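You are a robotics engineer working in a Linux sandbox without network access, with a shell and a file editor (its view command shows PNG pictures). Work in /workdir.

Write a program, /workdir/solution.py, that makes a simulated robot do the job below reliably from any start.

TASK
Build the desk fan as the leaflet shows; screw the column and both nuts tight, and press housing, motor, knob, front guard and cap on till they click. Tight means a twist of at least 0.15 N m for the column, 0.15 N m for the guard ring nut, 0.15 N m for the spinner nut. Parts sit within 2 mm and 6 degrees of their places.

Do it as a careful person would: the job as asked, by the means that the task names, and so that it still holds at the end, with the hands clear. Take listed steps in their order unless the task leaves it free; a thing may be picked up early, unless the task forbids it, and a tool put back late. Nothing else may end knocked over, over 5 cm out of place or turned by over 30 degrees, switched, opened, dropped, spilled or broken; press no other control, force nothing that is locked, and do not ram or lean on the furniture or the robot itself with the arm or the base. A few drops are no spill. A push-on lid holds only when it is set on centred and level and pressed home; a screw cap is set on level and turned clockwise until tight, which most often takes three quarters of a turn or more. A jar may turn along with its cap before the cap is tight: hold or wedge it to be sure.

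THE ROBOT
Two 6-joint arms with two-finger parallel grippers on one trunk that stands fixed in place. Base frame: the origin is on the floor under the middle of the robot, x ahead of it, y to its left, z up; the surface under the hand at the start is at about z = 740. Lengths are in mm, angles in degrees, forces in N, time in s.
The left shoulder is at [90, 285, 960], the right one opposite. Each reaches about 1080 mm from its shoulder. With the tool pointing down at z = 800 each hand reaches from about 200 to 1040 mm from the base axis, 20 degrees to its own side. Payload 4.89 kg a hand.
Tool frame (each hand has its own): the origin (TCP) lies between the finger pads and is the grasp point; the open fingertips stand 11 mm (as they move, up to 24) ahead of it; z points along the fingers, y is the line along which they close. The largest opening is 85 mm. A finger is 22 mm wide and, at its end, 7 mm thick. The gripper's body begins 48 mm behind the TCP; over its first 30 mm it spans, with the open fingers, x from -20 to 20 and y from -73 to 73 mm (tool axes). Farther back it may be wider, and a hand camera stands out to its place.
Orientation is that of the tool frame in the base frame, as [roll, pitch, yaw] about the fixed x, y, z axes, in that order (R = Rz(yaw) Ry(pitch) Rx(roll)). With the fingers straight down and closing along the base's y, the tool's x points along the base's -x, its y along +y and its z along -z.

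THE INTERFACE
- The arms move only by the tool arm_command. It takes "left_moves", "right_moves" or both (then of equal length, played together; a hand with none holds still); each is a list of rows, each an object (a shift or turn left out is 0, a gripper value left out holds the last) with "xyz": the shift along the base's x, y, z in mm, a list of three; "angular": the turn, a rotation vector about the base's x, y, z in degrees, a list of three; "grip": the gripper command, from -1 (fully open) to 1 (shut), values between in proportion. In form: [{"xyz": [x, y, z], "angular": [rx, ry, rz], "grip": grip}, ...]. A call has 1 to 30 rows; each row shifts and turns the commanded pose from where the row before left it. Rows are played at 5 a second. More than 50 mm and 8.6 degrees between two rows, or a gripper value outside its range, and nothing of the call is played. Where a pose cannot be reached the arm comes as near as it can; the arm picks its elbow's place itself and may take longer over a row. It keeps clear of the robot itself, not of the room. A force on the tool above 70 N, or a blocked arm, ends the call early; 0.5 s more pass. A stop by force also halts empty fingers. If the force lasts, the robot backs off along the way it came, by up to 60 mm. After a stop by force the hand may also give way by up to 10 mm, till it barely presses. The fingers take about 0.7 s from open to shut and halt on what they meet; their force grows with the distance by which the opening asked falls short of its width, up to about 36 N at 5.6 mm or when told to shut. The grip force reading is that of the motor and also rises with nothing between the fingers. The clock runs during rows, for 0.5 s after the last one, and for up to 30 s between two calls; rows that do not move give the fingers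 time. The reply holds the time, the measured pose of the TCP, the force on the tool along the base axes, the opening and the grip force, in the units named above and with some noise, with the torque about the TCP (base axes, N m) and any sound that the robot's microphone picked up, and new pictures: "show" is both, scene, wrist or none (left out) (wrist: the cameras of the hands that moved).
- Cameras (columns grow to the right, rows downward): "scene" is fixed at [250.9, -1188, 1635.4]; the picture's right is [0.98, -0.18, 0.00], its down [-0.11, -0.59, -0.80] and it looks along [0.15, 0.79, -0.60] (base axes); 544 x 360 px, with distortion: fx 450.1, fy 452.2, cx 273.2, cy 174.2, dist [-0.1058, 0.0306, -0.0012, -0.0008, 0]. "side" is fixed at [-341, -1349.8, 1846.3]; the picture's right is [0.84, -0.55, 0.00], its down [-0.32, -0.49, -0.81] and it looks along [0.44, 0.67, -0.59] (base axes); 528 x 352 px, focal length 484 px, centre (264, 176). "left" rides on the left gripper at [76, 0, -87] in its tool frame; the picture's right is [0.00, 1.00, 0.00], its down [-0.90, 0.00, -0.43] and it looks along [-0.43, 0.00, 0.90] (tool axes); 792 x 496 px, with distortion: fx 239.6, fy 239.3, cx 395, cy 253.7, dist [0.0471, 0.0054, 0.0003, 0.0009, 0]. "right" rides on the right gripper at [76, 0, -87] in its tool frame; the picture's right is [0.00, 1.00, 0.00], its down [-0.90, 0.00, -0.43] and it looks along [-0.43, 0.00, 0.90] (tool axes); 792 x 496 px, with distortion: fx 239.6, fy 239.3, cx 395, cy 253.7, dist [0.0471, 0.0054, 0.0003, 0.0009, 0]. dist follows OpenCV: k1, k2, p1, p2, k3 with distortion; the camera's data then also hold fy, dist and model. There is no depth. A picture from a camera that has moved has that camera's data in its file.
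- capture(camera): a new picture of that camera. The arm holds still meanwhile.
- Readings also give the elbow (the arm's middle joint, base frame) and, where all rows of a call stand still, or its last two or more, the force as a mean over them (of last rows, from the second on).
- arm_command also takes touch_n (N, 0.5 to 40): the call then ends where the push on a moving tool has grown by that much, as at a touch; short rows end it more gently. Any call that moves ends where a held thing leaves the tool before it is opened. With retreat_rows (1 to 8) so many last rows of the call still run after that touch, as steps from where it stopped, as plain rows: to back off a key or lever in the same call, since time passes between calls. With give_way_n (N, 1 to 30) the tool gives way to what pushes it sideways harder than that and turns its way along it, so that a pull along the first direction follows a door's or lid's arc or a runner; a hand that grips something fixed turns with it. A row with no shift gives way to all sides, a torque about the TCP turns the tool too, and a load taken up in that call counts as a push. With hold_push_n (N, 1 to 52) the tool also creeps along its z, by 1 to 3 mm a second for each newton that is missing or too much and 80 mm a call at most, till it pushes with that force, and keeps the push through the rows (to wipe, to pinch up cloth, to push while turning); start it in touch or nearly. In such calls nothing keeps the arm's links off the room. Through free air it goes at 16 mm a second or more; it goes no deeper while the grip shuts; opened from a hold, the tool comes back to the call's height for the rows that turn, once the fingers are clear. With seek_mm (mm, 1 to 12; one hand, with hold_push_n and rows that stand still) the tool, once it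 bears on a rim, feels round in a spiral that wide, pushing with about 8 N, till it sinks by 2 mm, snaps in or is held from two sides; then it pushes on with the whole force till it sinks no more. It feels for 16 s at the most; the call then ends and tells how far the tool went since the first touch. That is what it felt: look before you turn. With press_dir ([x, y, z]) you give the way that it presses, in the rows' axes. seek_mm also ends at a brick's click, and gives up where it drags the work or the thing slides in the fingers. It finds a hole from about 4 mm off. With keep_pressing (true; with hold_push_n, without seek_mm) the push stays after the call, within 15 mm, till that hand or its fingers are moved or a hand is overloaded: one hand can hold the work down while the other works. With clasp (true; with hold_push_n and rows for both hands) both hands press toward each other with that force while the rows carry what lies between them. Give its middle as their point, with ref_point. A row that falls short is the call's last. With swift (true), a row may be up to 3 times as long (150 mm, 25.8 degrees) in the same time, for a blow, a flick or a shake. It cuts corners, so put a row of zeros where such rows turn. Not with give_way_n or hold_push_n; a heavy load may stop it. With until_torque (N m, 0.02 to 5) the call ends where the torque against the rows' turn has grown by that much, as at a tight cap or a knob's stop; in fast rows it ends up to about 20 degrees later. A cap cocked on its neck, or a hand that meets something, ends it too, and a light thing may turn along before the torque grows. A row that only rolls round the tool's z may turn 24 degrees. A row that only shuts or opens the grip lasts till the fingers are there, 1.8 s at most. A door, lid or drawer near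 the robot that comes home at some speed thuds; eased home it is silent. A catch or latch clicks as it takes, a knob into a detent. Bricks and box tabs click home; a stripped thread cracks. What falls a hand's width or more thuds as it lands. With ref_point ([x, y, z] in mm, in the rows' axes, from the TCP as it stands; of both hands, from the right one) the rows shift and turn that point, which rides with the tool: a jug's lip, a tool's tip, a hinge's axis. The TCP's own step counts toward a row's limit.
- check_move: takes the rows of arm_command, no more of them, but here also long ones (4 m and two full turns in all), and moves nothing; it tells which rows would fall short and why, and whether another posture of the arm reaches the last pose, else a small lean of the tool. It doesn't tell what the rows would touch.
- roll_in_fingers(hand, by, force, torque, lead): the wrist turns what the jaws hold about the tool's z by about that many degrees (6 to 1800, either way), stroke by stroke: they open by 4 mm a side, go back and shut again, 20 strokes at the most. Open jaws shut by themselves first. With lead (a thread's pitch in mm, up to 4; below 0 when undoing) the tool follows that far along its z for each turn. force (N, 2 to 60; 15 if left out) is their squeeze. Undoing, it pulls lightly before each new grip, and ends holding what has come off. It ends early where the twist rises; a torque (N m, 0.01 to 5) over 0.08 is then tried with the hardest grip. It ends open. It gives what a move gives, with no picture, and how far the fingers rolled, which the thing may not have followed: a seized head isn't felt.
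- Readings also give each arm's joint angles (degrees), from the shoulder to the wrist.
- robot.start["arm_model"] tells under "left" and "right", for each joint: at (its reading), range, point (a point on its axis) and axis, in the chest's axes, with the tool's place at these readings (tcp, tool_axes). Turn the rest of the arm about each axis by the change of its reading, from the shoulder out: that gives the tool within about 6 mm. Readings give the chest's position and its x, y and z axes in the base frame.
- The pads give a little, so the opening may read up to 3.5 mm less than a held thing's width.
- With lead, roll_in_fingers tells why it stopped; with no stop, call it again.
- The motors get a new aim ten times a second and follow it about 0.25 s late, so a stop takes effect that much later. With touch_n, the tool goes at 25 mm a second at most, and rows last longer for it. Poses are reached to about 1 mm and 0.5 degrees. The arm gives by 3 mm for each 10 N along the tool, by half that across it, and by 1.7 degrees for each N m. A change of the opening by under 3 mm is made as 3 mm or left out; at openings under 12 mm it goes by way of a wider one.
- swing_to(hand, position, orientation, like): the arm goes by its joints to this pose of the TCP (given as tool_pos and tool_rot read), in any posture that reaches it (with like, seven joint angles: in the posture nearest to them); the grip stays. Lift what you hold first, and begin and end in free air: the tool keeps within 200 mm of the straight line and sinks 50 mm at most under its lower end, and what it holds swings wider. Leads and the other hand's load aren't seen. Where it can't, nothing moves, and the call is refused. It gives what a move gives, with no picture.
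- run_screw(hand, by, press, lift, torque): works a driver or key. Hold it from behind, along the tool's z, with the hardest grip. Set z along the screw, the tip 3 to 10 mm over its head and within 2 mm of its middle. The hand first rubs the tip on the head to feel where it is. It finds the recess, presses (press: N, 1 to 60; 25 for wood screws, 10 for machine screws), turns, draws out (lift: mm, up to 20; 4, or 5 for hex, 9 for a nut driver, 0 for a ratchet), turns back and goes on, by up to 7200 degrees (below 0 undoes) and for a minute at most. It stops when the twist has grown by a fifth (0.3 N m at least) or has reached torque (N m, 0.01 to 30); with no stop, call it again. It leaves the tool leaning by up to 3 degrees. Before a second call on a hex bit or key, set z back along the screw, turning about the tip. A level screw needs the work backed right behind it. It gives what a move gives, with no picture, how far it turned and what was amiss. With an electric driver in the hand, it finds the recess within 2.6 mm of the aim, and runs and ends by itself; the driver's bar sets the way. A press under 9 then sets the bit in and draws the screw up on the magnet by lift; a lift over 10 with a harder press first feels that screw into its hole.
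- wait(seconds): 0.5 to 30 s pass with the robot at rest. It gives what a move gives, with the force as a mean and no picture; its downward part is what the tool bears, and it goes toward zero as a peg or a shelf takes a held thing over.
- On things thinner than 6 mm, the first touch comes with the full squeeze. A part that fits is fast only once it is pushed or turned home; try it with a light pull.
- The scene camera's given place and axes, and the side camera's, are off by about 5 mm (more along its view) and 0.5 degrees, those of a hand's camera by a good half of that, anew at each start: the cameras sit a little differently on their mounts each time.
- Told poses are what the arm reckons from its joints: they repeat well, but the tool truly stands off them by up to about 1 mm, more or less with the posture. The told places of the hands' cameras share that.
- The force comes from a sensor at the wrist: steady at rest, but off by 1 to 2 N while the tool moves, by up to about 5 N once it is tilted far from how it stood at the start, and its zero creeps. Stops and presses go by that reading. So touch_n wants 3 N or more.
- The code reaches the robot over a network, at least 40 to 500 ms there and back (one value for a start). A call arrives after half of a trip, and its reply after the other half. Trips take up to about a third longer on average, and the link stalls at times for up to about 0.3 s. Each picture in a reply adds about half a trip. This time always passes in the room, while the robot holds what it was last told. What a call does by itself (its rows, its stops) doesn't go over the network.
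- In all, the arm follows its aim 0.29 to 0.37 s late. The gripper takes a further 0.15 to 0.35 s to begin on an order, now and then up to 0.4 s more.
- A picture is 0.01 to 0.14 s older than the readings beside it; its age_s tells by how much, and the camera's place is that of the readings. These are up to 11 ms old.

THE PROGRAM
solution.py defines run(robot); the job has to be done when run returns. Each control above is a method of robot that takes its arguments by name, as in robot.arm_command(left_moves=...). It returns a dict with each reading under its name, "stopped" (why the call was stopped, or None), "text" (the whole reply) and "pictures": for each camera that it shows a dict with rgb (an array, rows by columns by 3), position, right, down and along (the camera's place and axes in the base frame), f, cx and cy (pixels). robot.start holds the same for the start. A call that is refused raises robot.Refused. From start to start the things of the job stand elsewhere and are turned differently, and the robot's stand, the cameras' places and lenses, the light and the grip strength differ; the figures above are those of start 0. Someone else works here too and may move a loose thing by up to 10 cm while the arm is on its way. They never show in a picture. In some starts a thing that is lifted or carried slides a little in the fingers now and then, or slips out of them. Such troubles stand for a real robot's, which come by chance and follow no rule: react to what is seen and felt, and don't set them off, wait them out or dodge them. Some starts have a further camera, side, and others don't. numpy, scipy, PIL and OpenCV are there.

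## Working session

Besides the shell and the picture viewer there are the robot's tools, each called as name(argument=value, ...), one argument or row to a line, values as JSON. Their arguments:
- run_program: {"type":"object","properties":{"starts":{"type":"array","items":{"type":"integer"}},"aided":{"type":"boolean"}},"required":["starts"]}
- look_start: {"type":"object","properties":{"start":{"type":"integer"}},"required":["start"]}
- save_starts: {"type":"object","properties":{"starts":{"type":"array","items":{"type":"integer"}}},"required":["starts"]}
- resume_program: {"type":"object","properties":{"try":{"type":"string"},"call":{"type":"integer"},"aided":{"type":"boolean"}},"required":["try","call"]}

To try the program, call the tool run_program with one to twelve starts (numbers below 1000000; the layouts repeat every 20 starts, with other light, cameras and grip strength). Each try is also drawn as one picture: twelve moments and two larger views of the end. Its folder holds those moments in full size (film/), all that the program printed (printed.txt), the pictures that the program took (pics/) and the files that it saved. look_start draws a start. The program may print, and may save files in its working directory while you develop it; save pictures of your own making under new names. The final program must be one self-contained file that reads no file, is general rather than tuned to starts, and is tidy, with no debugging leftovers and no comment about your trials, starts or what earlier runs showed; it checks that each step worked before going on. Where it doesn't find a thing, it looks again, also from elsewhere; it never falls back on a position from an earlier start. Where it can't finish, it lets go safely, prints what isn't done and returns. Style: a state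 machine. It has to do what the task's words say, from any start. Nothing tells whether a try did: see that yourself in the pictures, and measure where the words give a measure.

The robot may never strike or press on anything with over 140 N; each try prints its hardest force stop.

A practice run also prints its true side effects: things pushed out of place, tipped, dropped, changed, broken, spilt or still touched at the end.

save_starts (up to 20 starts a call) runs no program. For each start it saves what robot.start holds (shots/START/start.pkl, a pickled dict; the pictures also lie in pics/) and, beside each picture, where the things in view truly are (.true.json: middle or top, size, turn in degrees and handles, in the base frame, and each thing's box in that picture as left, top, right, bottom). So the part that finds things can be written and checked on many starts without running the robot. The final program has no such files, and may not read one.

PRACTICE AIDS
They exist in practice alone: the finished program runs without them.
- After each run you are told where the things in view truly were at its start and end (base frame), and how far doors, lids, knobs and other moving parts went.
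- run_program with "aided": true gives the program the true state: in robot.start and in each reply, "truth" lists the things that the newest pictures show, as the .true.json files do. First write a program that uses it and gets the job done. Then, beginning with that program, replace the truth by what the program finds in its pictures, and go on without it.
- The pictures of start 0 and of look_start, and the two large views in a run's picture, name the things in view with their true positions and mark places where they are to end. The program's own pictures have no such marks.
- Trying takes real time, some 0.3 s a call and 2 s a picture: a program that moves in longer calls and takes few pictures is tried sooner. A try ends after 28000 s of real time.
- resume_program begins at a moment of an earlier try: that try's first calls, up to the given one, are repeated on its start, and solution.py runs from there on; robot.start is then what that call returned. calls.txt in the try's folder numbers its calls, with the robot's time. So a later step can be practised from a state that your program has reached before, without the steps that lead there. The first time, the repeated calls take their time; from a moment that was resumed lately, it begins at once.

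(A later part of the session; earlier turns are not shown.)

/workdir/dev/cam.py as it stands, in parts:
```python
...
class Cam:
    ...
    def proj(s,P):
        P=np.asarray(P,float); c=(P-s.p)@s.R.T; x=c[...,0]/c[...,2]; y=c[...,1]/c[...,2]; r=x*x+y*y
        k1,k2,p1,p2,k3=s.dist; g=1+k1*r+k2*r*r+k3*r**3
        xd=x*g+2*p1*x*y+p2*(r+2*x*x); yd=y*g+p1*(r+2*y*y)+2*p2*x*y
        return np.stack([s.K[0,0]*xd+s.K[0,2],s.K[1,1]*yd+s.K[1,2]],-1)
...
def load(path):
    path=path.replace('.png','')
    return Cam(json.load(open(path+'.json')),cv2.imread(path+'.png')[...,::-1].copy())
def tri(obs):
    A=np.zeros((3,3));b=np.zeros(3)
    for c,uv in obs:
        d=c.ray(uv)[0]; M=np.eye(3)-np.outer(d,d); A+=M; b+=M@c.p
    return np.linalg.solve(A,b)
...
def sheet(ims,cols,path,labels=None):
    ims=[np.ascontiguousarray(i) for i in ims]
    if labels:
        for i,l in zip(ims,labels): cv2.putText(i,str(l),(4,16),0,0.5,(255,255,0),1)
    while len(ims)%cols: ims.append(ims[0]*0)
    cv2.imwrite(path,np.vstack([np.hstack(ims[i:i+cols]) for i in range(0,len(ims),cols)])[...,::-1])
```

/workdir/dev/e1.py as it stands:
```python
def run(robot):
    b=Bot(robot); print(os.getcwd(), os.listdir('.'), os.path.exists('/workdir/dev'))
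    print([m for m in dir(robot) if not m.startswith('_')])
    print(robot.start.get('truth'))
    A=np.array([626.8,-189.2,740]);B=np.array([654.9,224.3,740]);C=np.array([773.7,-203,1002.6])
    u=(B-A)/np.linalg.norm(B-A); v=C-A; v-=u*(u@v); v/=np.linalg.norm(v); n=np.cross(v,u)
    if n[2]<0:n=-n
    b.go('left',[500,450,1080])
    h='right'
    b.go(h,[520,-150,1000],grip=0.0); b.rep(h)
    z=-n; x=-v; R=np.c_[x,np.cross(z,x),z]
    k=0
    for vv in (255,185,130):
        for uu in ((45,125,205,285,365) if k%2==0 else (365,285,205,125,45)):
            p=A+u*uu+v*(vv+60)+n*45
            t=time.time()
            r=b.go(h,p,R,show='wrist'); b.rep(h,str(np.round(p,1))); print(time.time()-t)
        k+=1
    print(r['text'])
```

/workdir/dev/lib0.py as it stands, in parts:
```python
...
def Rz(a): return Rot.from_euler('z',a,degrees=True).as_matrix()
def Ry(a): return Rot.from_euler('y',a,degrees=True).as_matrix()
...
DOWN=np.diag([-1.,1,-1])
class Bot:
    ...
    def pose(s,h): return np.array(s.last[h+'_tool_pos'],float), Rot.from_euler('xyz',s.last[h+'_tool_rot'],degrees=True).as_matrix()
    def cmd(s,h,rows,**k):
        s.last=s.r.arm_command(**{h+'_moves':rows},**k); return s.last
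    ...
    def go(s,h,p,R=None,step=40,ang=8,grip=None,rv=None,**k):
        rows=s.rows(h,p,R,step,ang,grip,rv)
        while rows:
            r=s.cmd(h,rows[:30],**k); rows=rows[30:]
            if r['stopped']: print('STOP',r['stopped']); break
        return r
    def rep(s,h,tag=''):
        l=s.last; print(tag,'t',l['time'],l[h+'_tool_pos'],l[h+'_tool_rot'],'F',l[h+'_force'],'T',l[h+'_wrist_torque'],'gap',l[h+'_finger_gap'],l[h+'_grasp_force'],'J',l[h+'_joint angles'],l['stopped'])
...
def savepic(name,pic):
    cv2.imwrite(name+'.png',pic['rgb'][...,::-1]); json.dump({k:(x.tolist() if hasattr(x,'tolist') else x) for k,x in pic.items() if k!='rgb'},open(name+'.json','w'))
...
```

View /tmp/a.png

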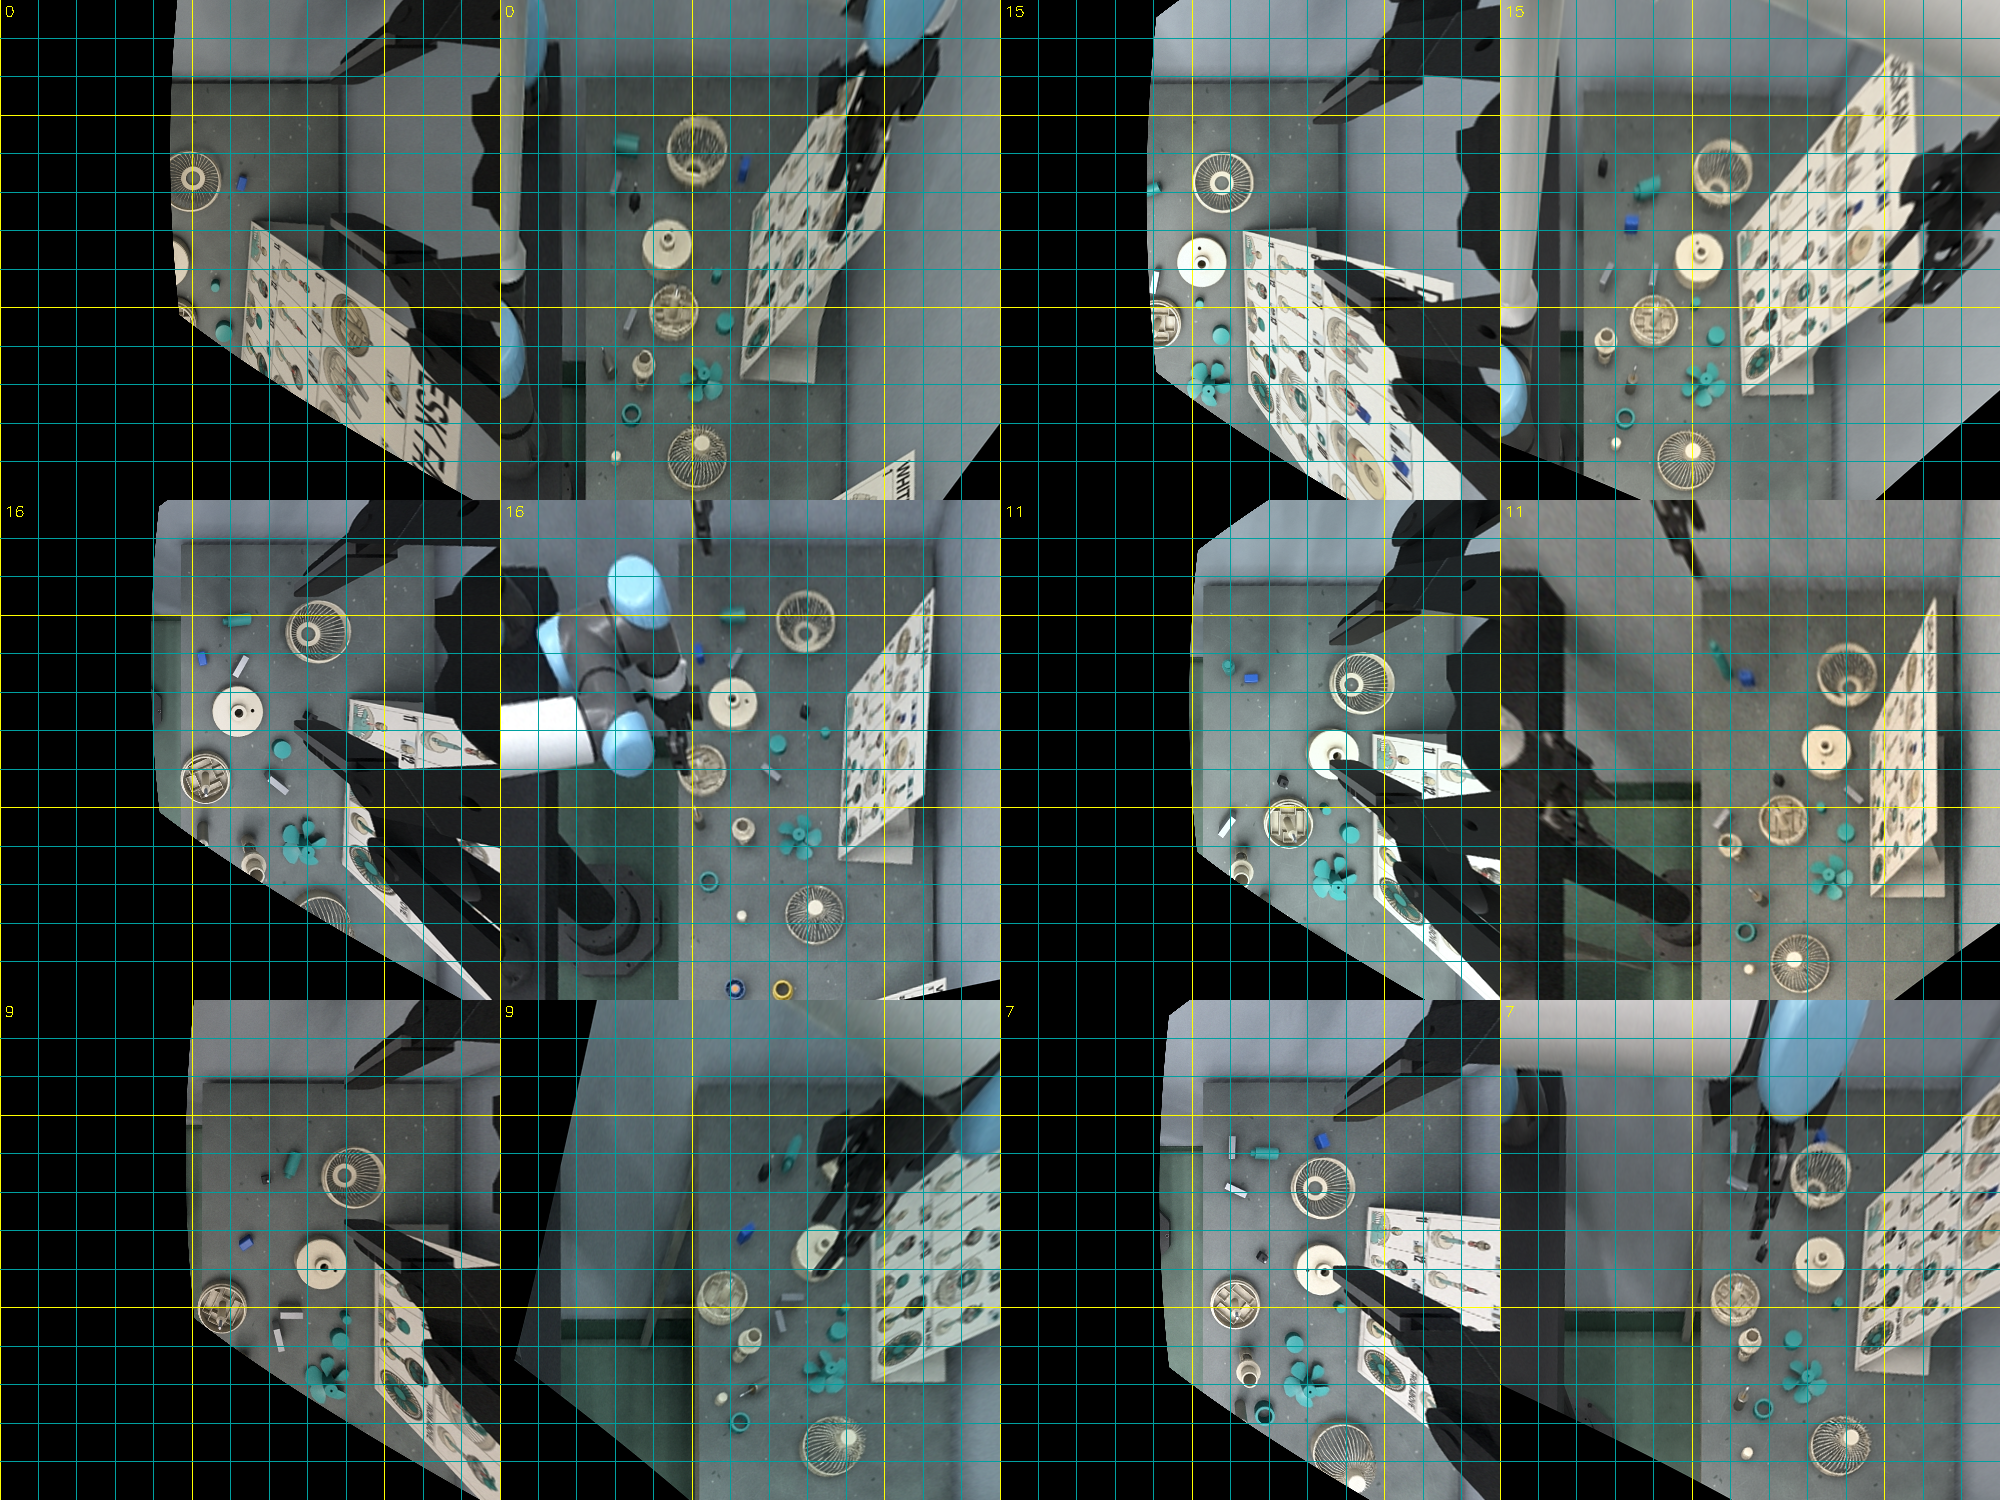

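```bash
cd /workdir; cat > /tmp/r.py <<'E'
import sys,glob; sys.path.insert(0,'dev'); sys.path.insert(0,'/tmp')
from cam import *
from scipy.optimize import least_squares
cs=[load(f'runs/003_start0/desk_fan_base0_{k}') for k in range(3)]
# pixel picks from the aimed crops -> rays
P=np.array([450,-33,769.]); half=124*.6+4; n=600
def ray(k,x,y):
    c=cs[k]; a=P-c.p; a/=np.linalg.norm(a); r=np.cross(a,[0,0,1.]); r/=np.linalg.norm(r); d=np.cross(a,r)
    Q=P+((x-600*k)-299.5)*2*half/n*r+(y-299.5)*2*half/n*d
    return c,c.proj(Q)
pts={'stud':[(306,267),(900,264),(1501,257)],
'sw_a':[(393,306),(945,398),(1435,377)],'sw_b':[(471,321),(949,489),(1352,399)],'sw_c':[(461,402),(859,490),(1338,319)],'sw_d':[(376,383),(859,401),(1415,298)],
'bat_a':[(177,236),(835,187),(1666,334)],'bat_b':[(140,352),(955,184),(1621,221)],
'w1_a':[(245,184),(759,231),(1644,422)],'w1_b':[(429,222),(754,429),(1438,485)],'w1_c':[(417,281),(827,428),(1421,411)],
'w2_a':[(165,443),(1032,225),(1555,173)],'w2_b':[(380,491),(1051,418),(1374,217)],'w2_c':[(390,423),(977,420),(1388,274)]}
for k,v in pts.items():
    X=tri([ray(i,*v[i]) for i in range(3)]); q=X-[450,-33,740]; a=np.radians(89); print(k,np.round([q[0]*np.cos(a)-q[1]*np.sin(a),q[0]*np.sin(a)+q[1]*np.cos(a),q[2]],1))
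E
python3 /tmp/r.py
```

```text
stud [-0.6 -0.6 55.1]
sw_a [ 11.1 -23.6  10.6]
sw_b [ 10.9 -47.1  11.2]
sw_c [-13.  -46.6  11.7]
sw_d [-12.8 -23.3  11.6]
bat_a [ 4.4 35.3 31.1]
bat_b [-5.5 33.5 34.8]
w1_a [ 7.1  5.7 82. ]
w1_b [  7.7 -28.6  82.3]
w1_c [  4.5 -29.3  35.8]
w2_a [-9.   4.9 84.5]
w2_b [ -9.8 -28.5  84.3]
w2_c [ -7.2 -29.   39.4]
```

```bash
cd /workdir; cat >> dev/cam.py <<'E'
def plane(c,P,r,d,half,res,grid=10,gam=0.8):
    P=np.asarray(P,float);r=np.asarray(r,float);d=np.asarray(d,float)
    n=int(2*half/res); g=(np.arange(n)-(n-1)/2)*res; X,Y=np.meshgrid(g,g)
    uv=c.proj(P+X[...,None]*r+Y[...,None]*d).astype(np.float32)
    im=cv2.remap(c.rgb,uv[...,0],uv[...,1],cv2.INTER_CUBIC)
    im=(255*(im/255.)**gam).astype(np.uint8); o=im.copy()
    for k in np.arange(-(half//grid)*grid,half,grid):
        q=int(round(k/res+(n-1)/2)); col=(255,0,0) if k==0 else (0,255,255)
        cv2.line(o,(q,0),(q,n),col,1); cv2.line(o,(0,q),(n,q),col,1)
    return cv2.addWeighted(im,0.75,o,0.25,0)
def top(c,P,yaw,half,res,grid=10,gam=0.8):
    a=np.radians(yaw); return plane(c,P,[np.cos(a),np.sin(a),0],[np.sin(a),-np.cos(a),0],half,res,grid,gam)
E
cat > /tmp/r.py <<'E'
import sys,glob; sys.path.insert(0,'dev'); sys.path.insert(0,'/tmp')
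from cam import *
cs=[load(f'runs/003_start0/desk_fan_base0_{k}') for k in range(3)]
sheet([top(c,[449.4,-32.4,751.3],-89,65,0.2) for c in cs],3,'/tmp/a.png')
E
python3 /tmp/r.py
```

```text
(no output)
```

View /tmp/a.png

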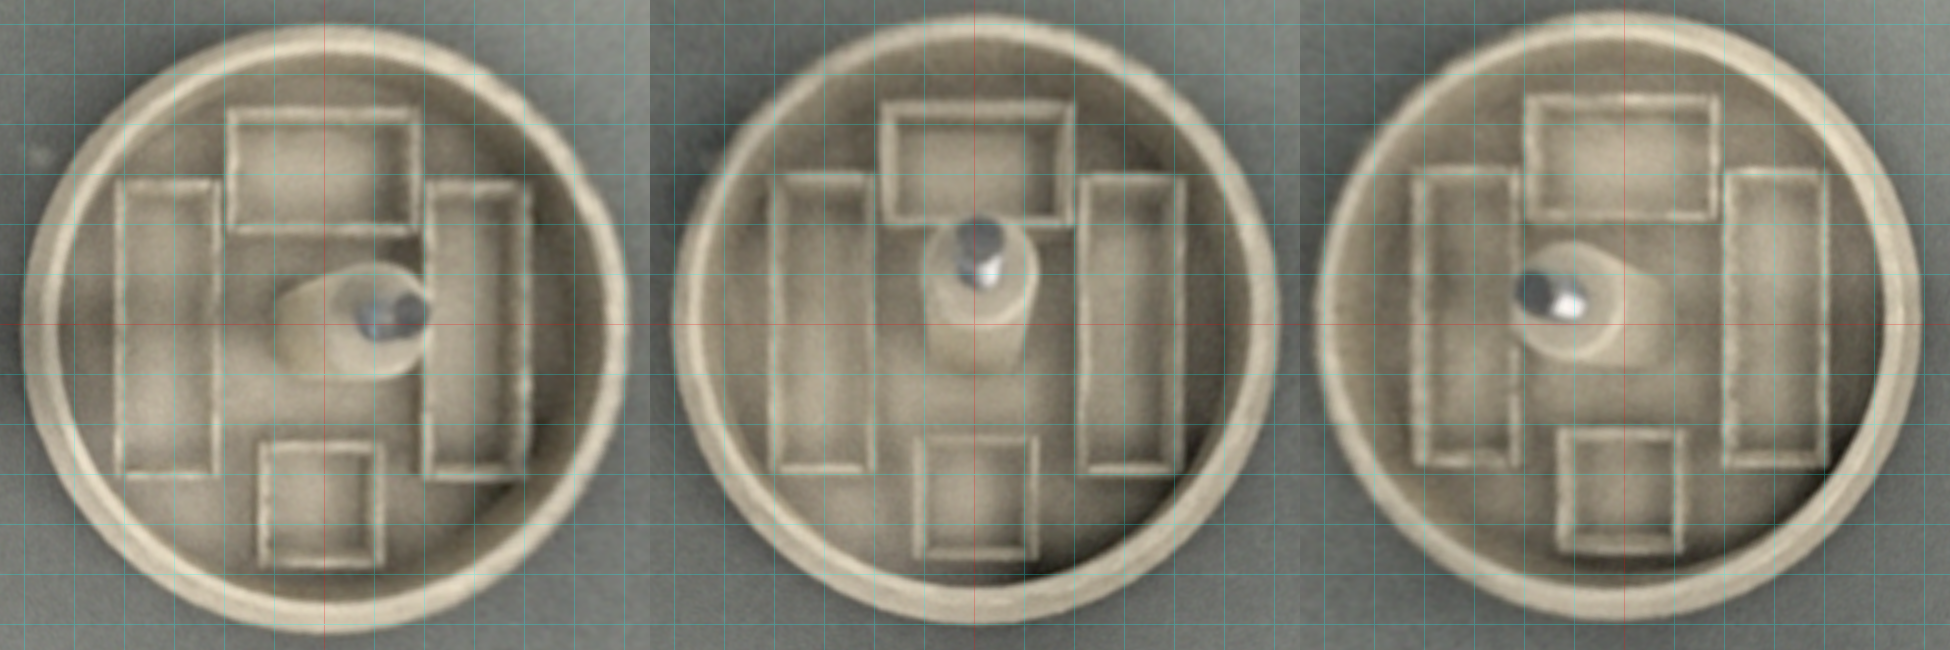

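```bash
cd /workdir; cat > dev/e5.py <<'E'
def run(robot):
    b=Bot(robot); T=robot.start['truth']
    def shot(h,name,p,a,tilt=0):
        R=Rz(a)@Ry(tilt)@DOWN
        b.go(h,p,R,grip=-1); b.cmd(h,[{}],show='wrist'); pic=dict(b.last['pictures'][h]); pic['tool']=[b.pose(h)[0].tolist(),b.pose(h)[1].tolist()]; pic['hand']=h; pic['gap']=b.last[h+'_finger_gap']; savepic(name,pic); b.rep(h,name)
    b.go('left',[500,350,1080])
    for h,names in (('right',('desk fan base','motor housing','guard ring nut','propeller','front guard','hub cap','speed knob','desk fan motor','spinner nut')),('left',('desk fan base','base cover','rear guard','speed switch','battery pack','column'))):
        for j,t in enumerate(T):
            if t['name'] not in names: continue
            c=np.array(t['centre'],float); top=t['foot_top_z'][1]; nm=h[0]+'_'+t['name'].replace(' ','_')
            z=top+16
            if c[0]<330: z=max(z,835)
            p0,_=b.pose(h); b.go(h,[p0[0],p0[1],880]); b.go(h,[c[0],c[1],880],Rz(0)@DOWN)
            far=c[0]>540 and abs(c[1])<230
            for k,(a,dz,off) in enumerate(((-120,0,0),(-40,0,0),(40,0,0),(120,0,0),(30,110,0),(-30,0,70),(0,0,-50))):
                if far and off>0: off=0
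                o=Rz(a)@np.array([off,0,0])
                if c[0]+o[0]<330: o*=0
                shot(h,f'{nm}_{k}',[c[0]+o[0],c[1]+o[1],max(z+dz,815 if off else 0,800 if far else 0)],a)
        p0,_=b.pose(h); b.go(h,[p0[0],p0[1],950],DOWN); b.go(h,[450,-450 if h=='right' else 350,1000])
E
cat dev/lib0.py dev/e5.py > solution.py
```

```text
(no output)
```

run_program(
  starts=[0],
  aided=true,
)

```text
start 0: the program ran to its end; ended at 446 s after 245 calls; force stops 0; side effects: none; picture: runs/006_start0/film.png
truly, at the start (base frame, mm): desk fan base middle [450.0, -33.0, 769.0], turned -89.0 degrees; ballast weight middle [339.0, -62.0, 751.0], turned 157.0 degrees; ballast weight middle [302.0, 280.0, 751.0], turned 162.0 degrees; battery pack middle [628.0, 326.0, 751.0], turned -106.0 degrees; speed switch middle [350.0, 250.0, 759.0], turned -135.0 degrees; base cover middle [432.0, 127.0, 755.0], turned 163.0 degrees; rear guard middle [502.0, 337.0, 760.0], turned -94.0 degrees; propeller middle [522.0, -201.0, 752.0], turned 94.0 degrees; column middle [327.0, 384.0, 754.0], turned 167.0 degrees; speed knob middle [560.0, 62.0, 747.0], turned -107.0 degrees; motor housing middle [370.0, -206.0, 770.0], turned -90.0 degrees; desk fan motor middle [281.0, -158.0, 754.0], turned 111.0 degrees; guard ring nut middle [343.0, -291.0, 746.0], turned -89.0 degrees; spinner nut middle [303.0, -401.0, 749.0], turned -116.0 degrees; front guard middle [510.0, -405.0, 767.0], turned -61.0 degrees; hub cap middle [582.0, -58.0, 747.0], turned -85.0 degrees
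truly, at the end (base frame, mm): desk fan base middle [450.0, -33.0, 769.0], turned -89.0 degrees; ballast weight middle [339.0, -62.0, 751.0], turned 157.0 degrees; ballast weight middle [302.0, 280.0, 751.0], turned 162.0 degrees; battery pack middle [628.0, 326.0, 751.0], turned -106.0 degrees; speed switch middle [350.0, 250.0, 759.0], turned -135.0 degrees; base cover middle [432.0, 127.0, 755.0], turned 163.0 degrees; rear guard middle [499.0, 336.0, 760.0], turned -98.0 degrees; propeller middle [522.0, -201.0, 752.0], turned 94.0 degrees; column middle [327.0, 384.0, 754.0], turned 167.0 degrees; speed knob middle [560.0, 62.0, 747.0], turned -107.0 degrees; motor housing middle [370.0, -206.0, 770.0], turned -90.0 degrees; desk fan motor middle [281.0, -158.0, 754.0], turned 111.0 degrees; guard ring nut middle [343.0, -291.0, 746.0], turned -89.0 degrees; spinner nut middle [303.0, -401.0, 749.0], turned -116.0 degrees; front guard middle [510.0, -405.0, 767.0], turned -61.0 degrees; hub cap middle [582.0, -58.0, 747.0], turned -85.0 degrees
-0.2] T [0.04, -0.04, -0.02] gap 85.2 0.1 J [24.3, 11.7, 0.0, 132.8, 144.5, 90.0, 24.2] None
l_rear_guard_0 t 393.5 [502.6, 336.5, 796.0] [179.8, 0.2, 60.2] F [-0.5, -0.3, 0.1] T [0.04, -0.07, 0.0] gap 85.2 0.1 J [-6.8, 16.2, 0.0, 131.2, 147.4, 89.7, -126.6] None
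l_rear_guard_1 t 397.1 [501.7, 337.4, 796.0] [-179.7, -0.1, 139.9] F [-0.4, -0.2, -0.3] T [0.02, -0.04, -0.01] gap 85.2 0.0 J [-6.8, 16.1, 0.0, 131.2, 147.0, 89.9, -46.9] None
l_rear_guard_2 t 401.0 [501.6, 337.3, 796.0] [179.8, -0.1, -139.9] F [0.1, -0.1, -0.4] T [0.01, 0.03, -0.01] gap 85.2 0.1 J [-6.7, 16.1, 0.0, 131.2, 147.2, 90.1, 33.4] None
l_rear_guard_3 t 404.6 [501.6, 337.2, 795.9] [179.8, -0.1, -60.0] F [-0.4, -0.4, -0.4] T [0.04, -0.03, -0.02] gap 85.2 0.2 J [-6.8, 16.1, 0.0, 131.3, 147.2, 89.9, 113.2] None
l_rear_guard_4 t 408.7 [501.5, 337.1, 906.5] [-179.7, 0.1, -150.1] F [0.1, -0.3, -0.5] T [0.03, 0.02, -0.01] gap 85.2 0.1 J [-6.9, 2.0, 0.0, 125.1, 127.3, 89.7, 23.0] None
l_rear_guard_5 t 412.0 [562.4, 302.4, 815.2] [-179.8, -0.1, 150.1] F [-0.3, 0.0, -0.3] T [0.0, -0.02, -0.01] gap 85.2 0.1 J [-1.9, 20.4, 0.0, 119.8, 140.0, 89.9, -31.8] None
l_rear_guard_6 t 414.5 [452.2, 337.0, 814.5] [179.8, 0.1, 179.7] F [-0.2, -0.4, -0.3] T [0.05, -0.01, -0.01] gap 85.2 0.1 J [-7.5, 7.8, 0.0, 138.1, 146.0, 90.2, -7.8] None
l_column_0 t 422.2 [327.5, 384.2, 835.0] [-180.0, -0.2, 60.2] F [-0.3, -0.6, 0.1] T [0.08, -0.04, -0.01] gap 85.2 0.0 J [-22.1, -18.3, 0.0, 155.3, 137.2, 90.1, -141.9] None
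l_column_1 t 425.8 [326.6, 384.6, 835.1] [179.8, -0.1, 139.8] F [-0.2, 0.0, -0.4] T [0.01, -0.02, 0.0] gap 85.2 0.0 J [-22.1, -18.5, 0.0, 155.4, 137.0, 90.2, -62.3] None
l_column_2 t 429.7 [326.4, 383.1, 835.3] [180.0, 0.1, -140.2] F [-0.2, -0.1, 0.1] T [0.02, -0.03, -0.02] gap 85.2 0.1 J [-22.0, -18.7, 0.0, 155.4, 136.8, 90.0, 17.8] None
l_column_3 t 433.5 [327.3, 384.3, 835.0] [180.0, 0.1, -59.7] F [-0.5, 0.0, -0.3] T [0.0, -0.06, -0.02] gap 85.2 0.1 J [-22.1, -18.4, 0.0, 155.3, 136.9, 90.1, 98.2] None
l_column_4 t 437.6 [327.5, 383.7, 945.4] [179.9, -0.1, -149.9] F [-0.3, -0.1, -0.5] T [0.02, -0.02, -0.03] gap 85.2 0.1 J [-22.0, -33.8, 0.0, 142.5, 108.5, 90.1, 8.1] None
l_column_5 t 440.8 [387.3, 349.8, 835.2] [-179.7, 0.1, 150.0] F [-0.2, 0.0, 0.3] T [-0.01, -0.02, 0.0] gap 85.2 0.1 J [-11.7, -5.2, 0.0, 146.5, 141.2, 89.8, -41.6] None
l_column_6 t 443.2 [326.7, 383.3, 834.8] [-179.9, 0.0, 179.7] F [0.2, 0.2, 0.0] T [-0.02, 0.03, -0.01] gap 85.2 0.0 J [-22.1, -18.4, 0.0, 155.4, 137.0, 89.9, -22.3] None
```

```bash
cd /workdir; cat > dev/meas.py <<'E'
import sys,glob,json; sys.path.insert(0,'/workdir/dev')
from cam import *
from scipy.optimize import least_squares
from scipy.spatial.transform import Rotation as Rot
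def ld(p):
    c=load(p); c.p0=c.p.copy(); c.R0=c.R.copy(); c.f=cv2.GaussianBlur(c.rgb.astype(np.float32),(0,0),0.6); c.meta=json.load(open(p.replace('.png','')+'.json')); return c
def setm(c,m):
    c.p=c.p0+m[:3]@c.R0; c.R=Rot.from_rotvec(m[3:],degrees=True).as_matrix()@c.R0
def samp(c,uv):
    sh=uv.shape[:-1]; u=uv.reshape(-1,sh[-1],2).astype(np.float32)
    return cv2.remap(c.f,u[...,0],u[...,1],cv2.INTER_CUBIC).reshape(sh+(3,))
def circ(C,r,z,a): return np.c_[C[0]+r*np.cos(a),C[1]+r*np.sin(a),np.full(len(a),740.+z)]
def snap(c,P,Q,reach):
    uv=c.proj(P); t=c.proj(Q)-uv; t/=np.linalg.norm(t,axis=1)[:,None]; n=np.c_[t[:,1],-t[:,0]]
    s=np.arange(-reach-1,reach+1.01,0.25); pr=sum(samp(c,uv[:,None]+n[:,None]*s[:,None]+t[:,None]*k) for k in (-1,0,1))/3
    g=np.linalg.norm(pr[:,4:]-pr[:,:-4],axis=-1); s=s[2:-2]
    k=np.argmax(g*np.exp(-s**2/(2*reach**2)),1); i=np.arange(len(k))
    for _ in range(3):
        k=np.clip(k,1,len(s)-2); k=k+np.argmax(np.c_[g[i,k-1],g[i,k],g[i,k+1]],1)-1
    k=np.clip(k,1,len(s)-2); a,b,d=g[i,k-1],g[i,k],g[i,k+1]
    off=s[k]+0.25*np.clip(0.5*(a-d)/(a-2*b+d-1e-6),-1,1)
    return uv+n*off[:,None],n,b
E
cat > /tmp/cal.py <<'E'
import sys; sys.path.insert(0,'/workdir/dev')
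from meas import *
# name, centre, circles (r,z,side)
sets={'l':[('base_cover',(432,127),[(10.6,30,'near'),(62,21,'far')]),('desk_fan_base',(450,-33),[(55.5,20,'near')]),],
      'r':[('guard_ring_nut',(343,-291),[(18.2,13,'near'),(24.2,13,'far')]),('hub_cap',(582,-58),[(21.5,12,'far')]),('desk_fan_base',(450,-33),[(55.5,20,'near')]),('motor_housing',(370,-206),[(14.3,60,'all')]),('front_guard',(510,-405),[(18.8,54,'far')])]}
out={}
for h,S in sets.items():
    V={n:[ld(f) for f in sorted(glob.glob(f'runs/006_start0/{h}_{n}_?.png'))] for n,_,_ in S}
    x=np.r_[np.zeros(6),np.concatenate([np.r_[C,np.ravel([k[:2] for k in cs])] for _,C,cs in S])].astype(float); x0=x.copy()
    for reach in (5,4,3,2,1.5,1.5):
        obs=[];i=6
        for n,_,cs in S:
            for j,(r,z,side) in enumerate(cs):
                for c in V[n]:
                    setm(c,x[:6]); a=np.linspace(0,2*np.pi,80,endpoint=False); C=x[i:i+2]; r,z=x[i+2+2*j:i+4+2*j]
                    P=circ(C,r,z,a); d=(P[:,:2]-C)/r; e=((c.p-P)[:,:2]*d).sum(1)/(c.p[2]-P[:,2])
                    # 'near' for holes: wall hidden when the camera is outside; 'far' for outer edges
                    m={'near':e>0.02,'far':e<-0.02,'all':e<9}[side]
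                    uv=c.proj(P); m&=(uv[:,1]>5)&((uv[:,1]<285)|((abs(uv[:,0]-395)<60)&(uv[:,1]<390)))
                    a=a[m]
                    if len(a)<3: continue
                    q,nn,w=snap(c,circ(C,r,z,a),circ(C,r,z,a+0.01),reach); obs.append((c,i,j,a,q,nn,n))
            i+=2+2*len(cs)
        def res(x,split=False):
            o=[]
            for c,i,j,a,q,nn,n in obs:
                setm(c,x[:6]); o.append(((c.proj(circ(x[i:i+2],*x[i+2+2*j:i+4+2*j],a))-q)*nn).sum(1))
            return o if split else np.r_[np.concatenate(o),(x-x0)*np.r_[[.1]*6,[0.3]*(len(x)-6)]]
        x=least_squares(res,x,loss='cauchy',f_scale=0.15*reach).x
    print(h,np.round(x[:6],2),np.round(x[6:],2),np.median(abs(res(x))))
    print([ (o[6][:6],round(float(np.median(abs(r))),2)) for o,r in zip(obs,res(x,True))])
    out[h]=x[:6].tolist()
json.dump(out,open('/tmp/mount0.json','w'))
E
time python3 /tmp/cal.py
```

```text
l [ 0.79  0.32 -6.    0.26 -0.16 -0.1 ] [431.96 127.59  10.13  31.84  61.8   20.35 449.94 -32.63  54.66  20.24] 0.12374845110358709
[('base_c', 0.18), ('base_c', 0.11), ('base_c', 0.09), ('base_c', 0.11), ('base_c', 0.2), ('base_c', 0.16), ('base_c', 0.19), ('base_c', 0.1), ('base_c', 0.17), ('base_c', 0.15), ('base_c', 0.08), ('base_c', 0.09), ('base_c', 0.08), ('desk_f', 0.28), ('desk_f', 0.1), ('desk_f', 0.43), ('desk_f', 0.08), ('desk_f', 0.1), ('desk_f', 0.09)]
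r [ 1.78  2.11 -7.26 -0.32  0.07 -0.05] [ 343.01 -289.42   18.22   13.32   24.31   13.31  581.84  -55.68   21.84
   11.4   449.64  -31.35   54.73   18.87  369.91 -204.06   14.27   59.57
  510.66 -403.53   18.87   53.76] 0.17048110371624225
[('guard_', 0.06), ('guard_', 0.13), ('guard_', 0.13), ('guard_', 0.06), ('guard_', 0.07), ('guard_', 0.08), ('guard_', 0.2), ('guard_', 0.22), ('guard_', 0.26), ('guard_', 0.11), ('guard_', 0.16), ('guard_', 0.21), ('guard_', 0.15), ('hub_ca', 0.14), ('hub_ca', 0.12), ('hub_ca', 0.17), ('hub_ca', 0.2), ('hub_ca', 0.15), ('hub_ca', 0.13), ('hub_ca', 0.14), ('desk_f', 0.05), ('desk_f', 0.08), ('desk_f', 0.11), ('desk_f', 0.22), ('desk_f', 0.1), ('desk_f', 0.1), ('motor_', 0.3), ('motor_', 0.26), ('motor_', 0.13), ('motor_', 0.28), ('motor_', 0.13), ('motor_', 0.17), ('motor_', 0.25), ('front_', 0.41), ('front_', 0.22), ('front_', 0.24), ('front_', 0.33), ('front_', 0.13), ('front_', 0.28), ('front_', 0.25)]
real	0m7.409s
user	0m11.955s
sys	0m0.478s
```

```bash
cd /workdir; cat > /tmp/rz.py <<'E'
import sys; sys.path.insert(0,'/workdir/dev')
from meas import *
M=json.load(open('/tmp/mount0.json'))
def rz(h,n,C,R,Z,res=0.25,ks=range(7),sc=None):
    V=[ld(f'runs/006_start0/{h}_{n}_{k}.png') for k in ks]
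    rr=np.arange(R[0],R[1],res); zz=np.arange(Z[1],Z[0],-res); a=np.linspace(0,2*np.pi,72,endpoint=False)
    out=np.zeros((len(zz),len(rr),3)); cnt=np.zeros((len(zz),len(rr),3))+1e-6
    for c in V:
        setm(c,np.array(M[h])); g=np.sqrt((cv2.Scharr(c.f,-1,1,0)**2+cv2.Scharr(c.f,-1,0,1)**2).sum(-1))/32
        g=np.sqrt(g)
        for t in a:
            P=np.stack(np.broadcast_arrays(C[0]+rr[None]*np.cos(t),C[1]+rr[None]*np.sin(t),740+zz[:,None]),-1)
            uv=c.proj(P).astype(np.float32); m=(uv[...,1]>3)&((uv[...,1]<285)|((abs(uv[...,0]-395)<60)&(uv[...,1]<390)))
            v=cv2.remap(g,uv[...,0],uv[...,1],cv2.INTER_LINEAR)
            out[...,0]+=v*m; cnt[...,0]+=m
    o=out[...,0]/cnt[...,0]; o=(o-o.min())/(o.max()-o.min()); im=cv2.applyColorMap((o*255).astype(np.uint8),cv2.COLORMAP_INFERNO)[...,::-1]
    k=sc or 2; im=cv2.resize(im,None,fx=k,fy=k,interpolation=cv2.INTER_CUBIC).copy()
    for r in range(int(R[0]),int(R[1])):
        if r%5==0: x=int((r-R[0])/res*k+k/2); cv2.line(im,(x,0),(x,8),(0,255,255)); cv2.putText(im,str(r),(x-8,20),0,0.4,(0,255,255))
    for z in range(int(Z[0]),int(Z[1])):
        if z%5==0: y=int((Z[1]-z)/res*k+k/2); cv2.line(im,(0,y),(8,y),(0,255,255)); cv2.putText(im,str(z),(10,y+4),0,0.4,(0,255,255))
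    from scipy.ndimage import maximum_filter
    pk=np.argwhere((o==maximum_filter(o,7))&(o>0.35)); print(n,sorted([(float(rr[j]),float(zz[i]),round(float(o[i,j]),2)) for i,j in pk],key=lambda t:-t[2])[:10])
    cv2.putText(im,n,(30,40),0,0.5,(255,255,255)); return im
ims=[rz('l','desk_fan_base',(449.94,-32.63),(0,66),(-3,63)),rz('r','desk_fan_base',(449.64,-31.35),(0,66),(-3,63)),rz('l','base_cover',(431.96,127.59),(0,66),(-3,63)),
rz('r','motor_housing',(369.91,-204.06),(0,66),(-3,63)),rz('r','front_guard',(510.66,-403.53),(12,78),(-3,63)),rz('l','rear_guard',(502,337.6),(12,78),(-3,63))]
sheet(ims,3,'/tmp/a.png')
V=[ld(f'runs/006_start0/l_rear_guard_{k}.png') for k in range(7)]+[ld(f'runs/006_start0/l_desk_fan_base_{k}.png') for k in (0,2,5)]
for c in V: setm(c,np.array(M['l']))
sheet([top(c,[502,337.6,742],0,40,0.2) for c in V[:7]]+[top(c,[449.94,-32.63,750],-89,50,0.25) for c in V[7:]],5,'/tmp/b.png')
E
time python3 /tmp/rz.py
```

```text
desk_fan_base [(54.75, 20.5, 1.0), (62.0, 15.75, 0.94), (3.0, 59.5, 0.65), (3.75, 49.75, 0.59), (3.0, 51.75, 0.58), (57.75, 20.5, 0.58), (2.25, 43.75, 0.55), (2.5, 45.75, 0.54), (61.5, 2.5, 0.51), (0.0, 54.5, 0.5)]
desk_fan_base [(54.75, 19.0, 1.0), (62.25, 14.0, 0.92), (0.0, 52.0, 0.64), (0.25, 41.75, 0.61), (58.0, 19.0, 0.61), (4.0, 47.25, 0.59), (4.0, 56.75, 0.58), (0.0, 47.5, 0.58), (0.0, 63.0, 0.56), (2.5, 49.75, 0.56)]
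base_cover [(10.25, 32.0, 1.0), (61.75, 20.5, 0.83), (0.0, 16.25, 0.65), (0.0, 44.25, 0.56), (0.0, -2.75, 0.55), (7.0, 25.75, 0.48), (10.75, 19.5, 0.46), (18.75, 30.75, 0.42), (0.0, 34.0, 0.38), (4.5, 39.25, 0.35)]
motor_housing [(14.25, 59.75, 1.0), (0.0, 35.25, 0.9), (28.25, 44.0, 0.85), (17.75, 60.0, 0.59), (0.0, 14.25, 0.52), (18.5, 53.5, 0.51), (2.5, 32.0, 0.5), (6.0, 26.0, 0.45), (17.75, 6.25, 0.45), (15.75, 10.0, 0.44)]
front_guard [(74.75, 12.25, 1.0), (71.0, 12.25, 0.98), (19.0, 53.75, 0.87), (71.0, 2.25, 0.84), (75.0, 4.25, 0.83), (71.25, 19.25, 0.82), (30.5, 46.25, 0.77), (31.5, 52.25, 0.76), (33.75, 50.0, 0.75), (36.75, 46.75, 0.75)]
rear_guard [(33.75, 3.5, 1.0), (34.5, -2.25, 0.89), (33.0, 13.0, 0.8), (35.5, 14.25, 0.79), (70.5, 40.5, 0.7), (32.0, 18.5, 0.69), (36.25, 25.0, 0.66), (34.75, 24.75, 0.66), (18.75, -0.25, 0.65), (31.0, 22.0, 0.64)]
real	0m11.037s
user	0m10.638s
sys	0m0.339s
```

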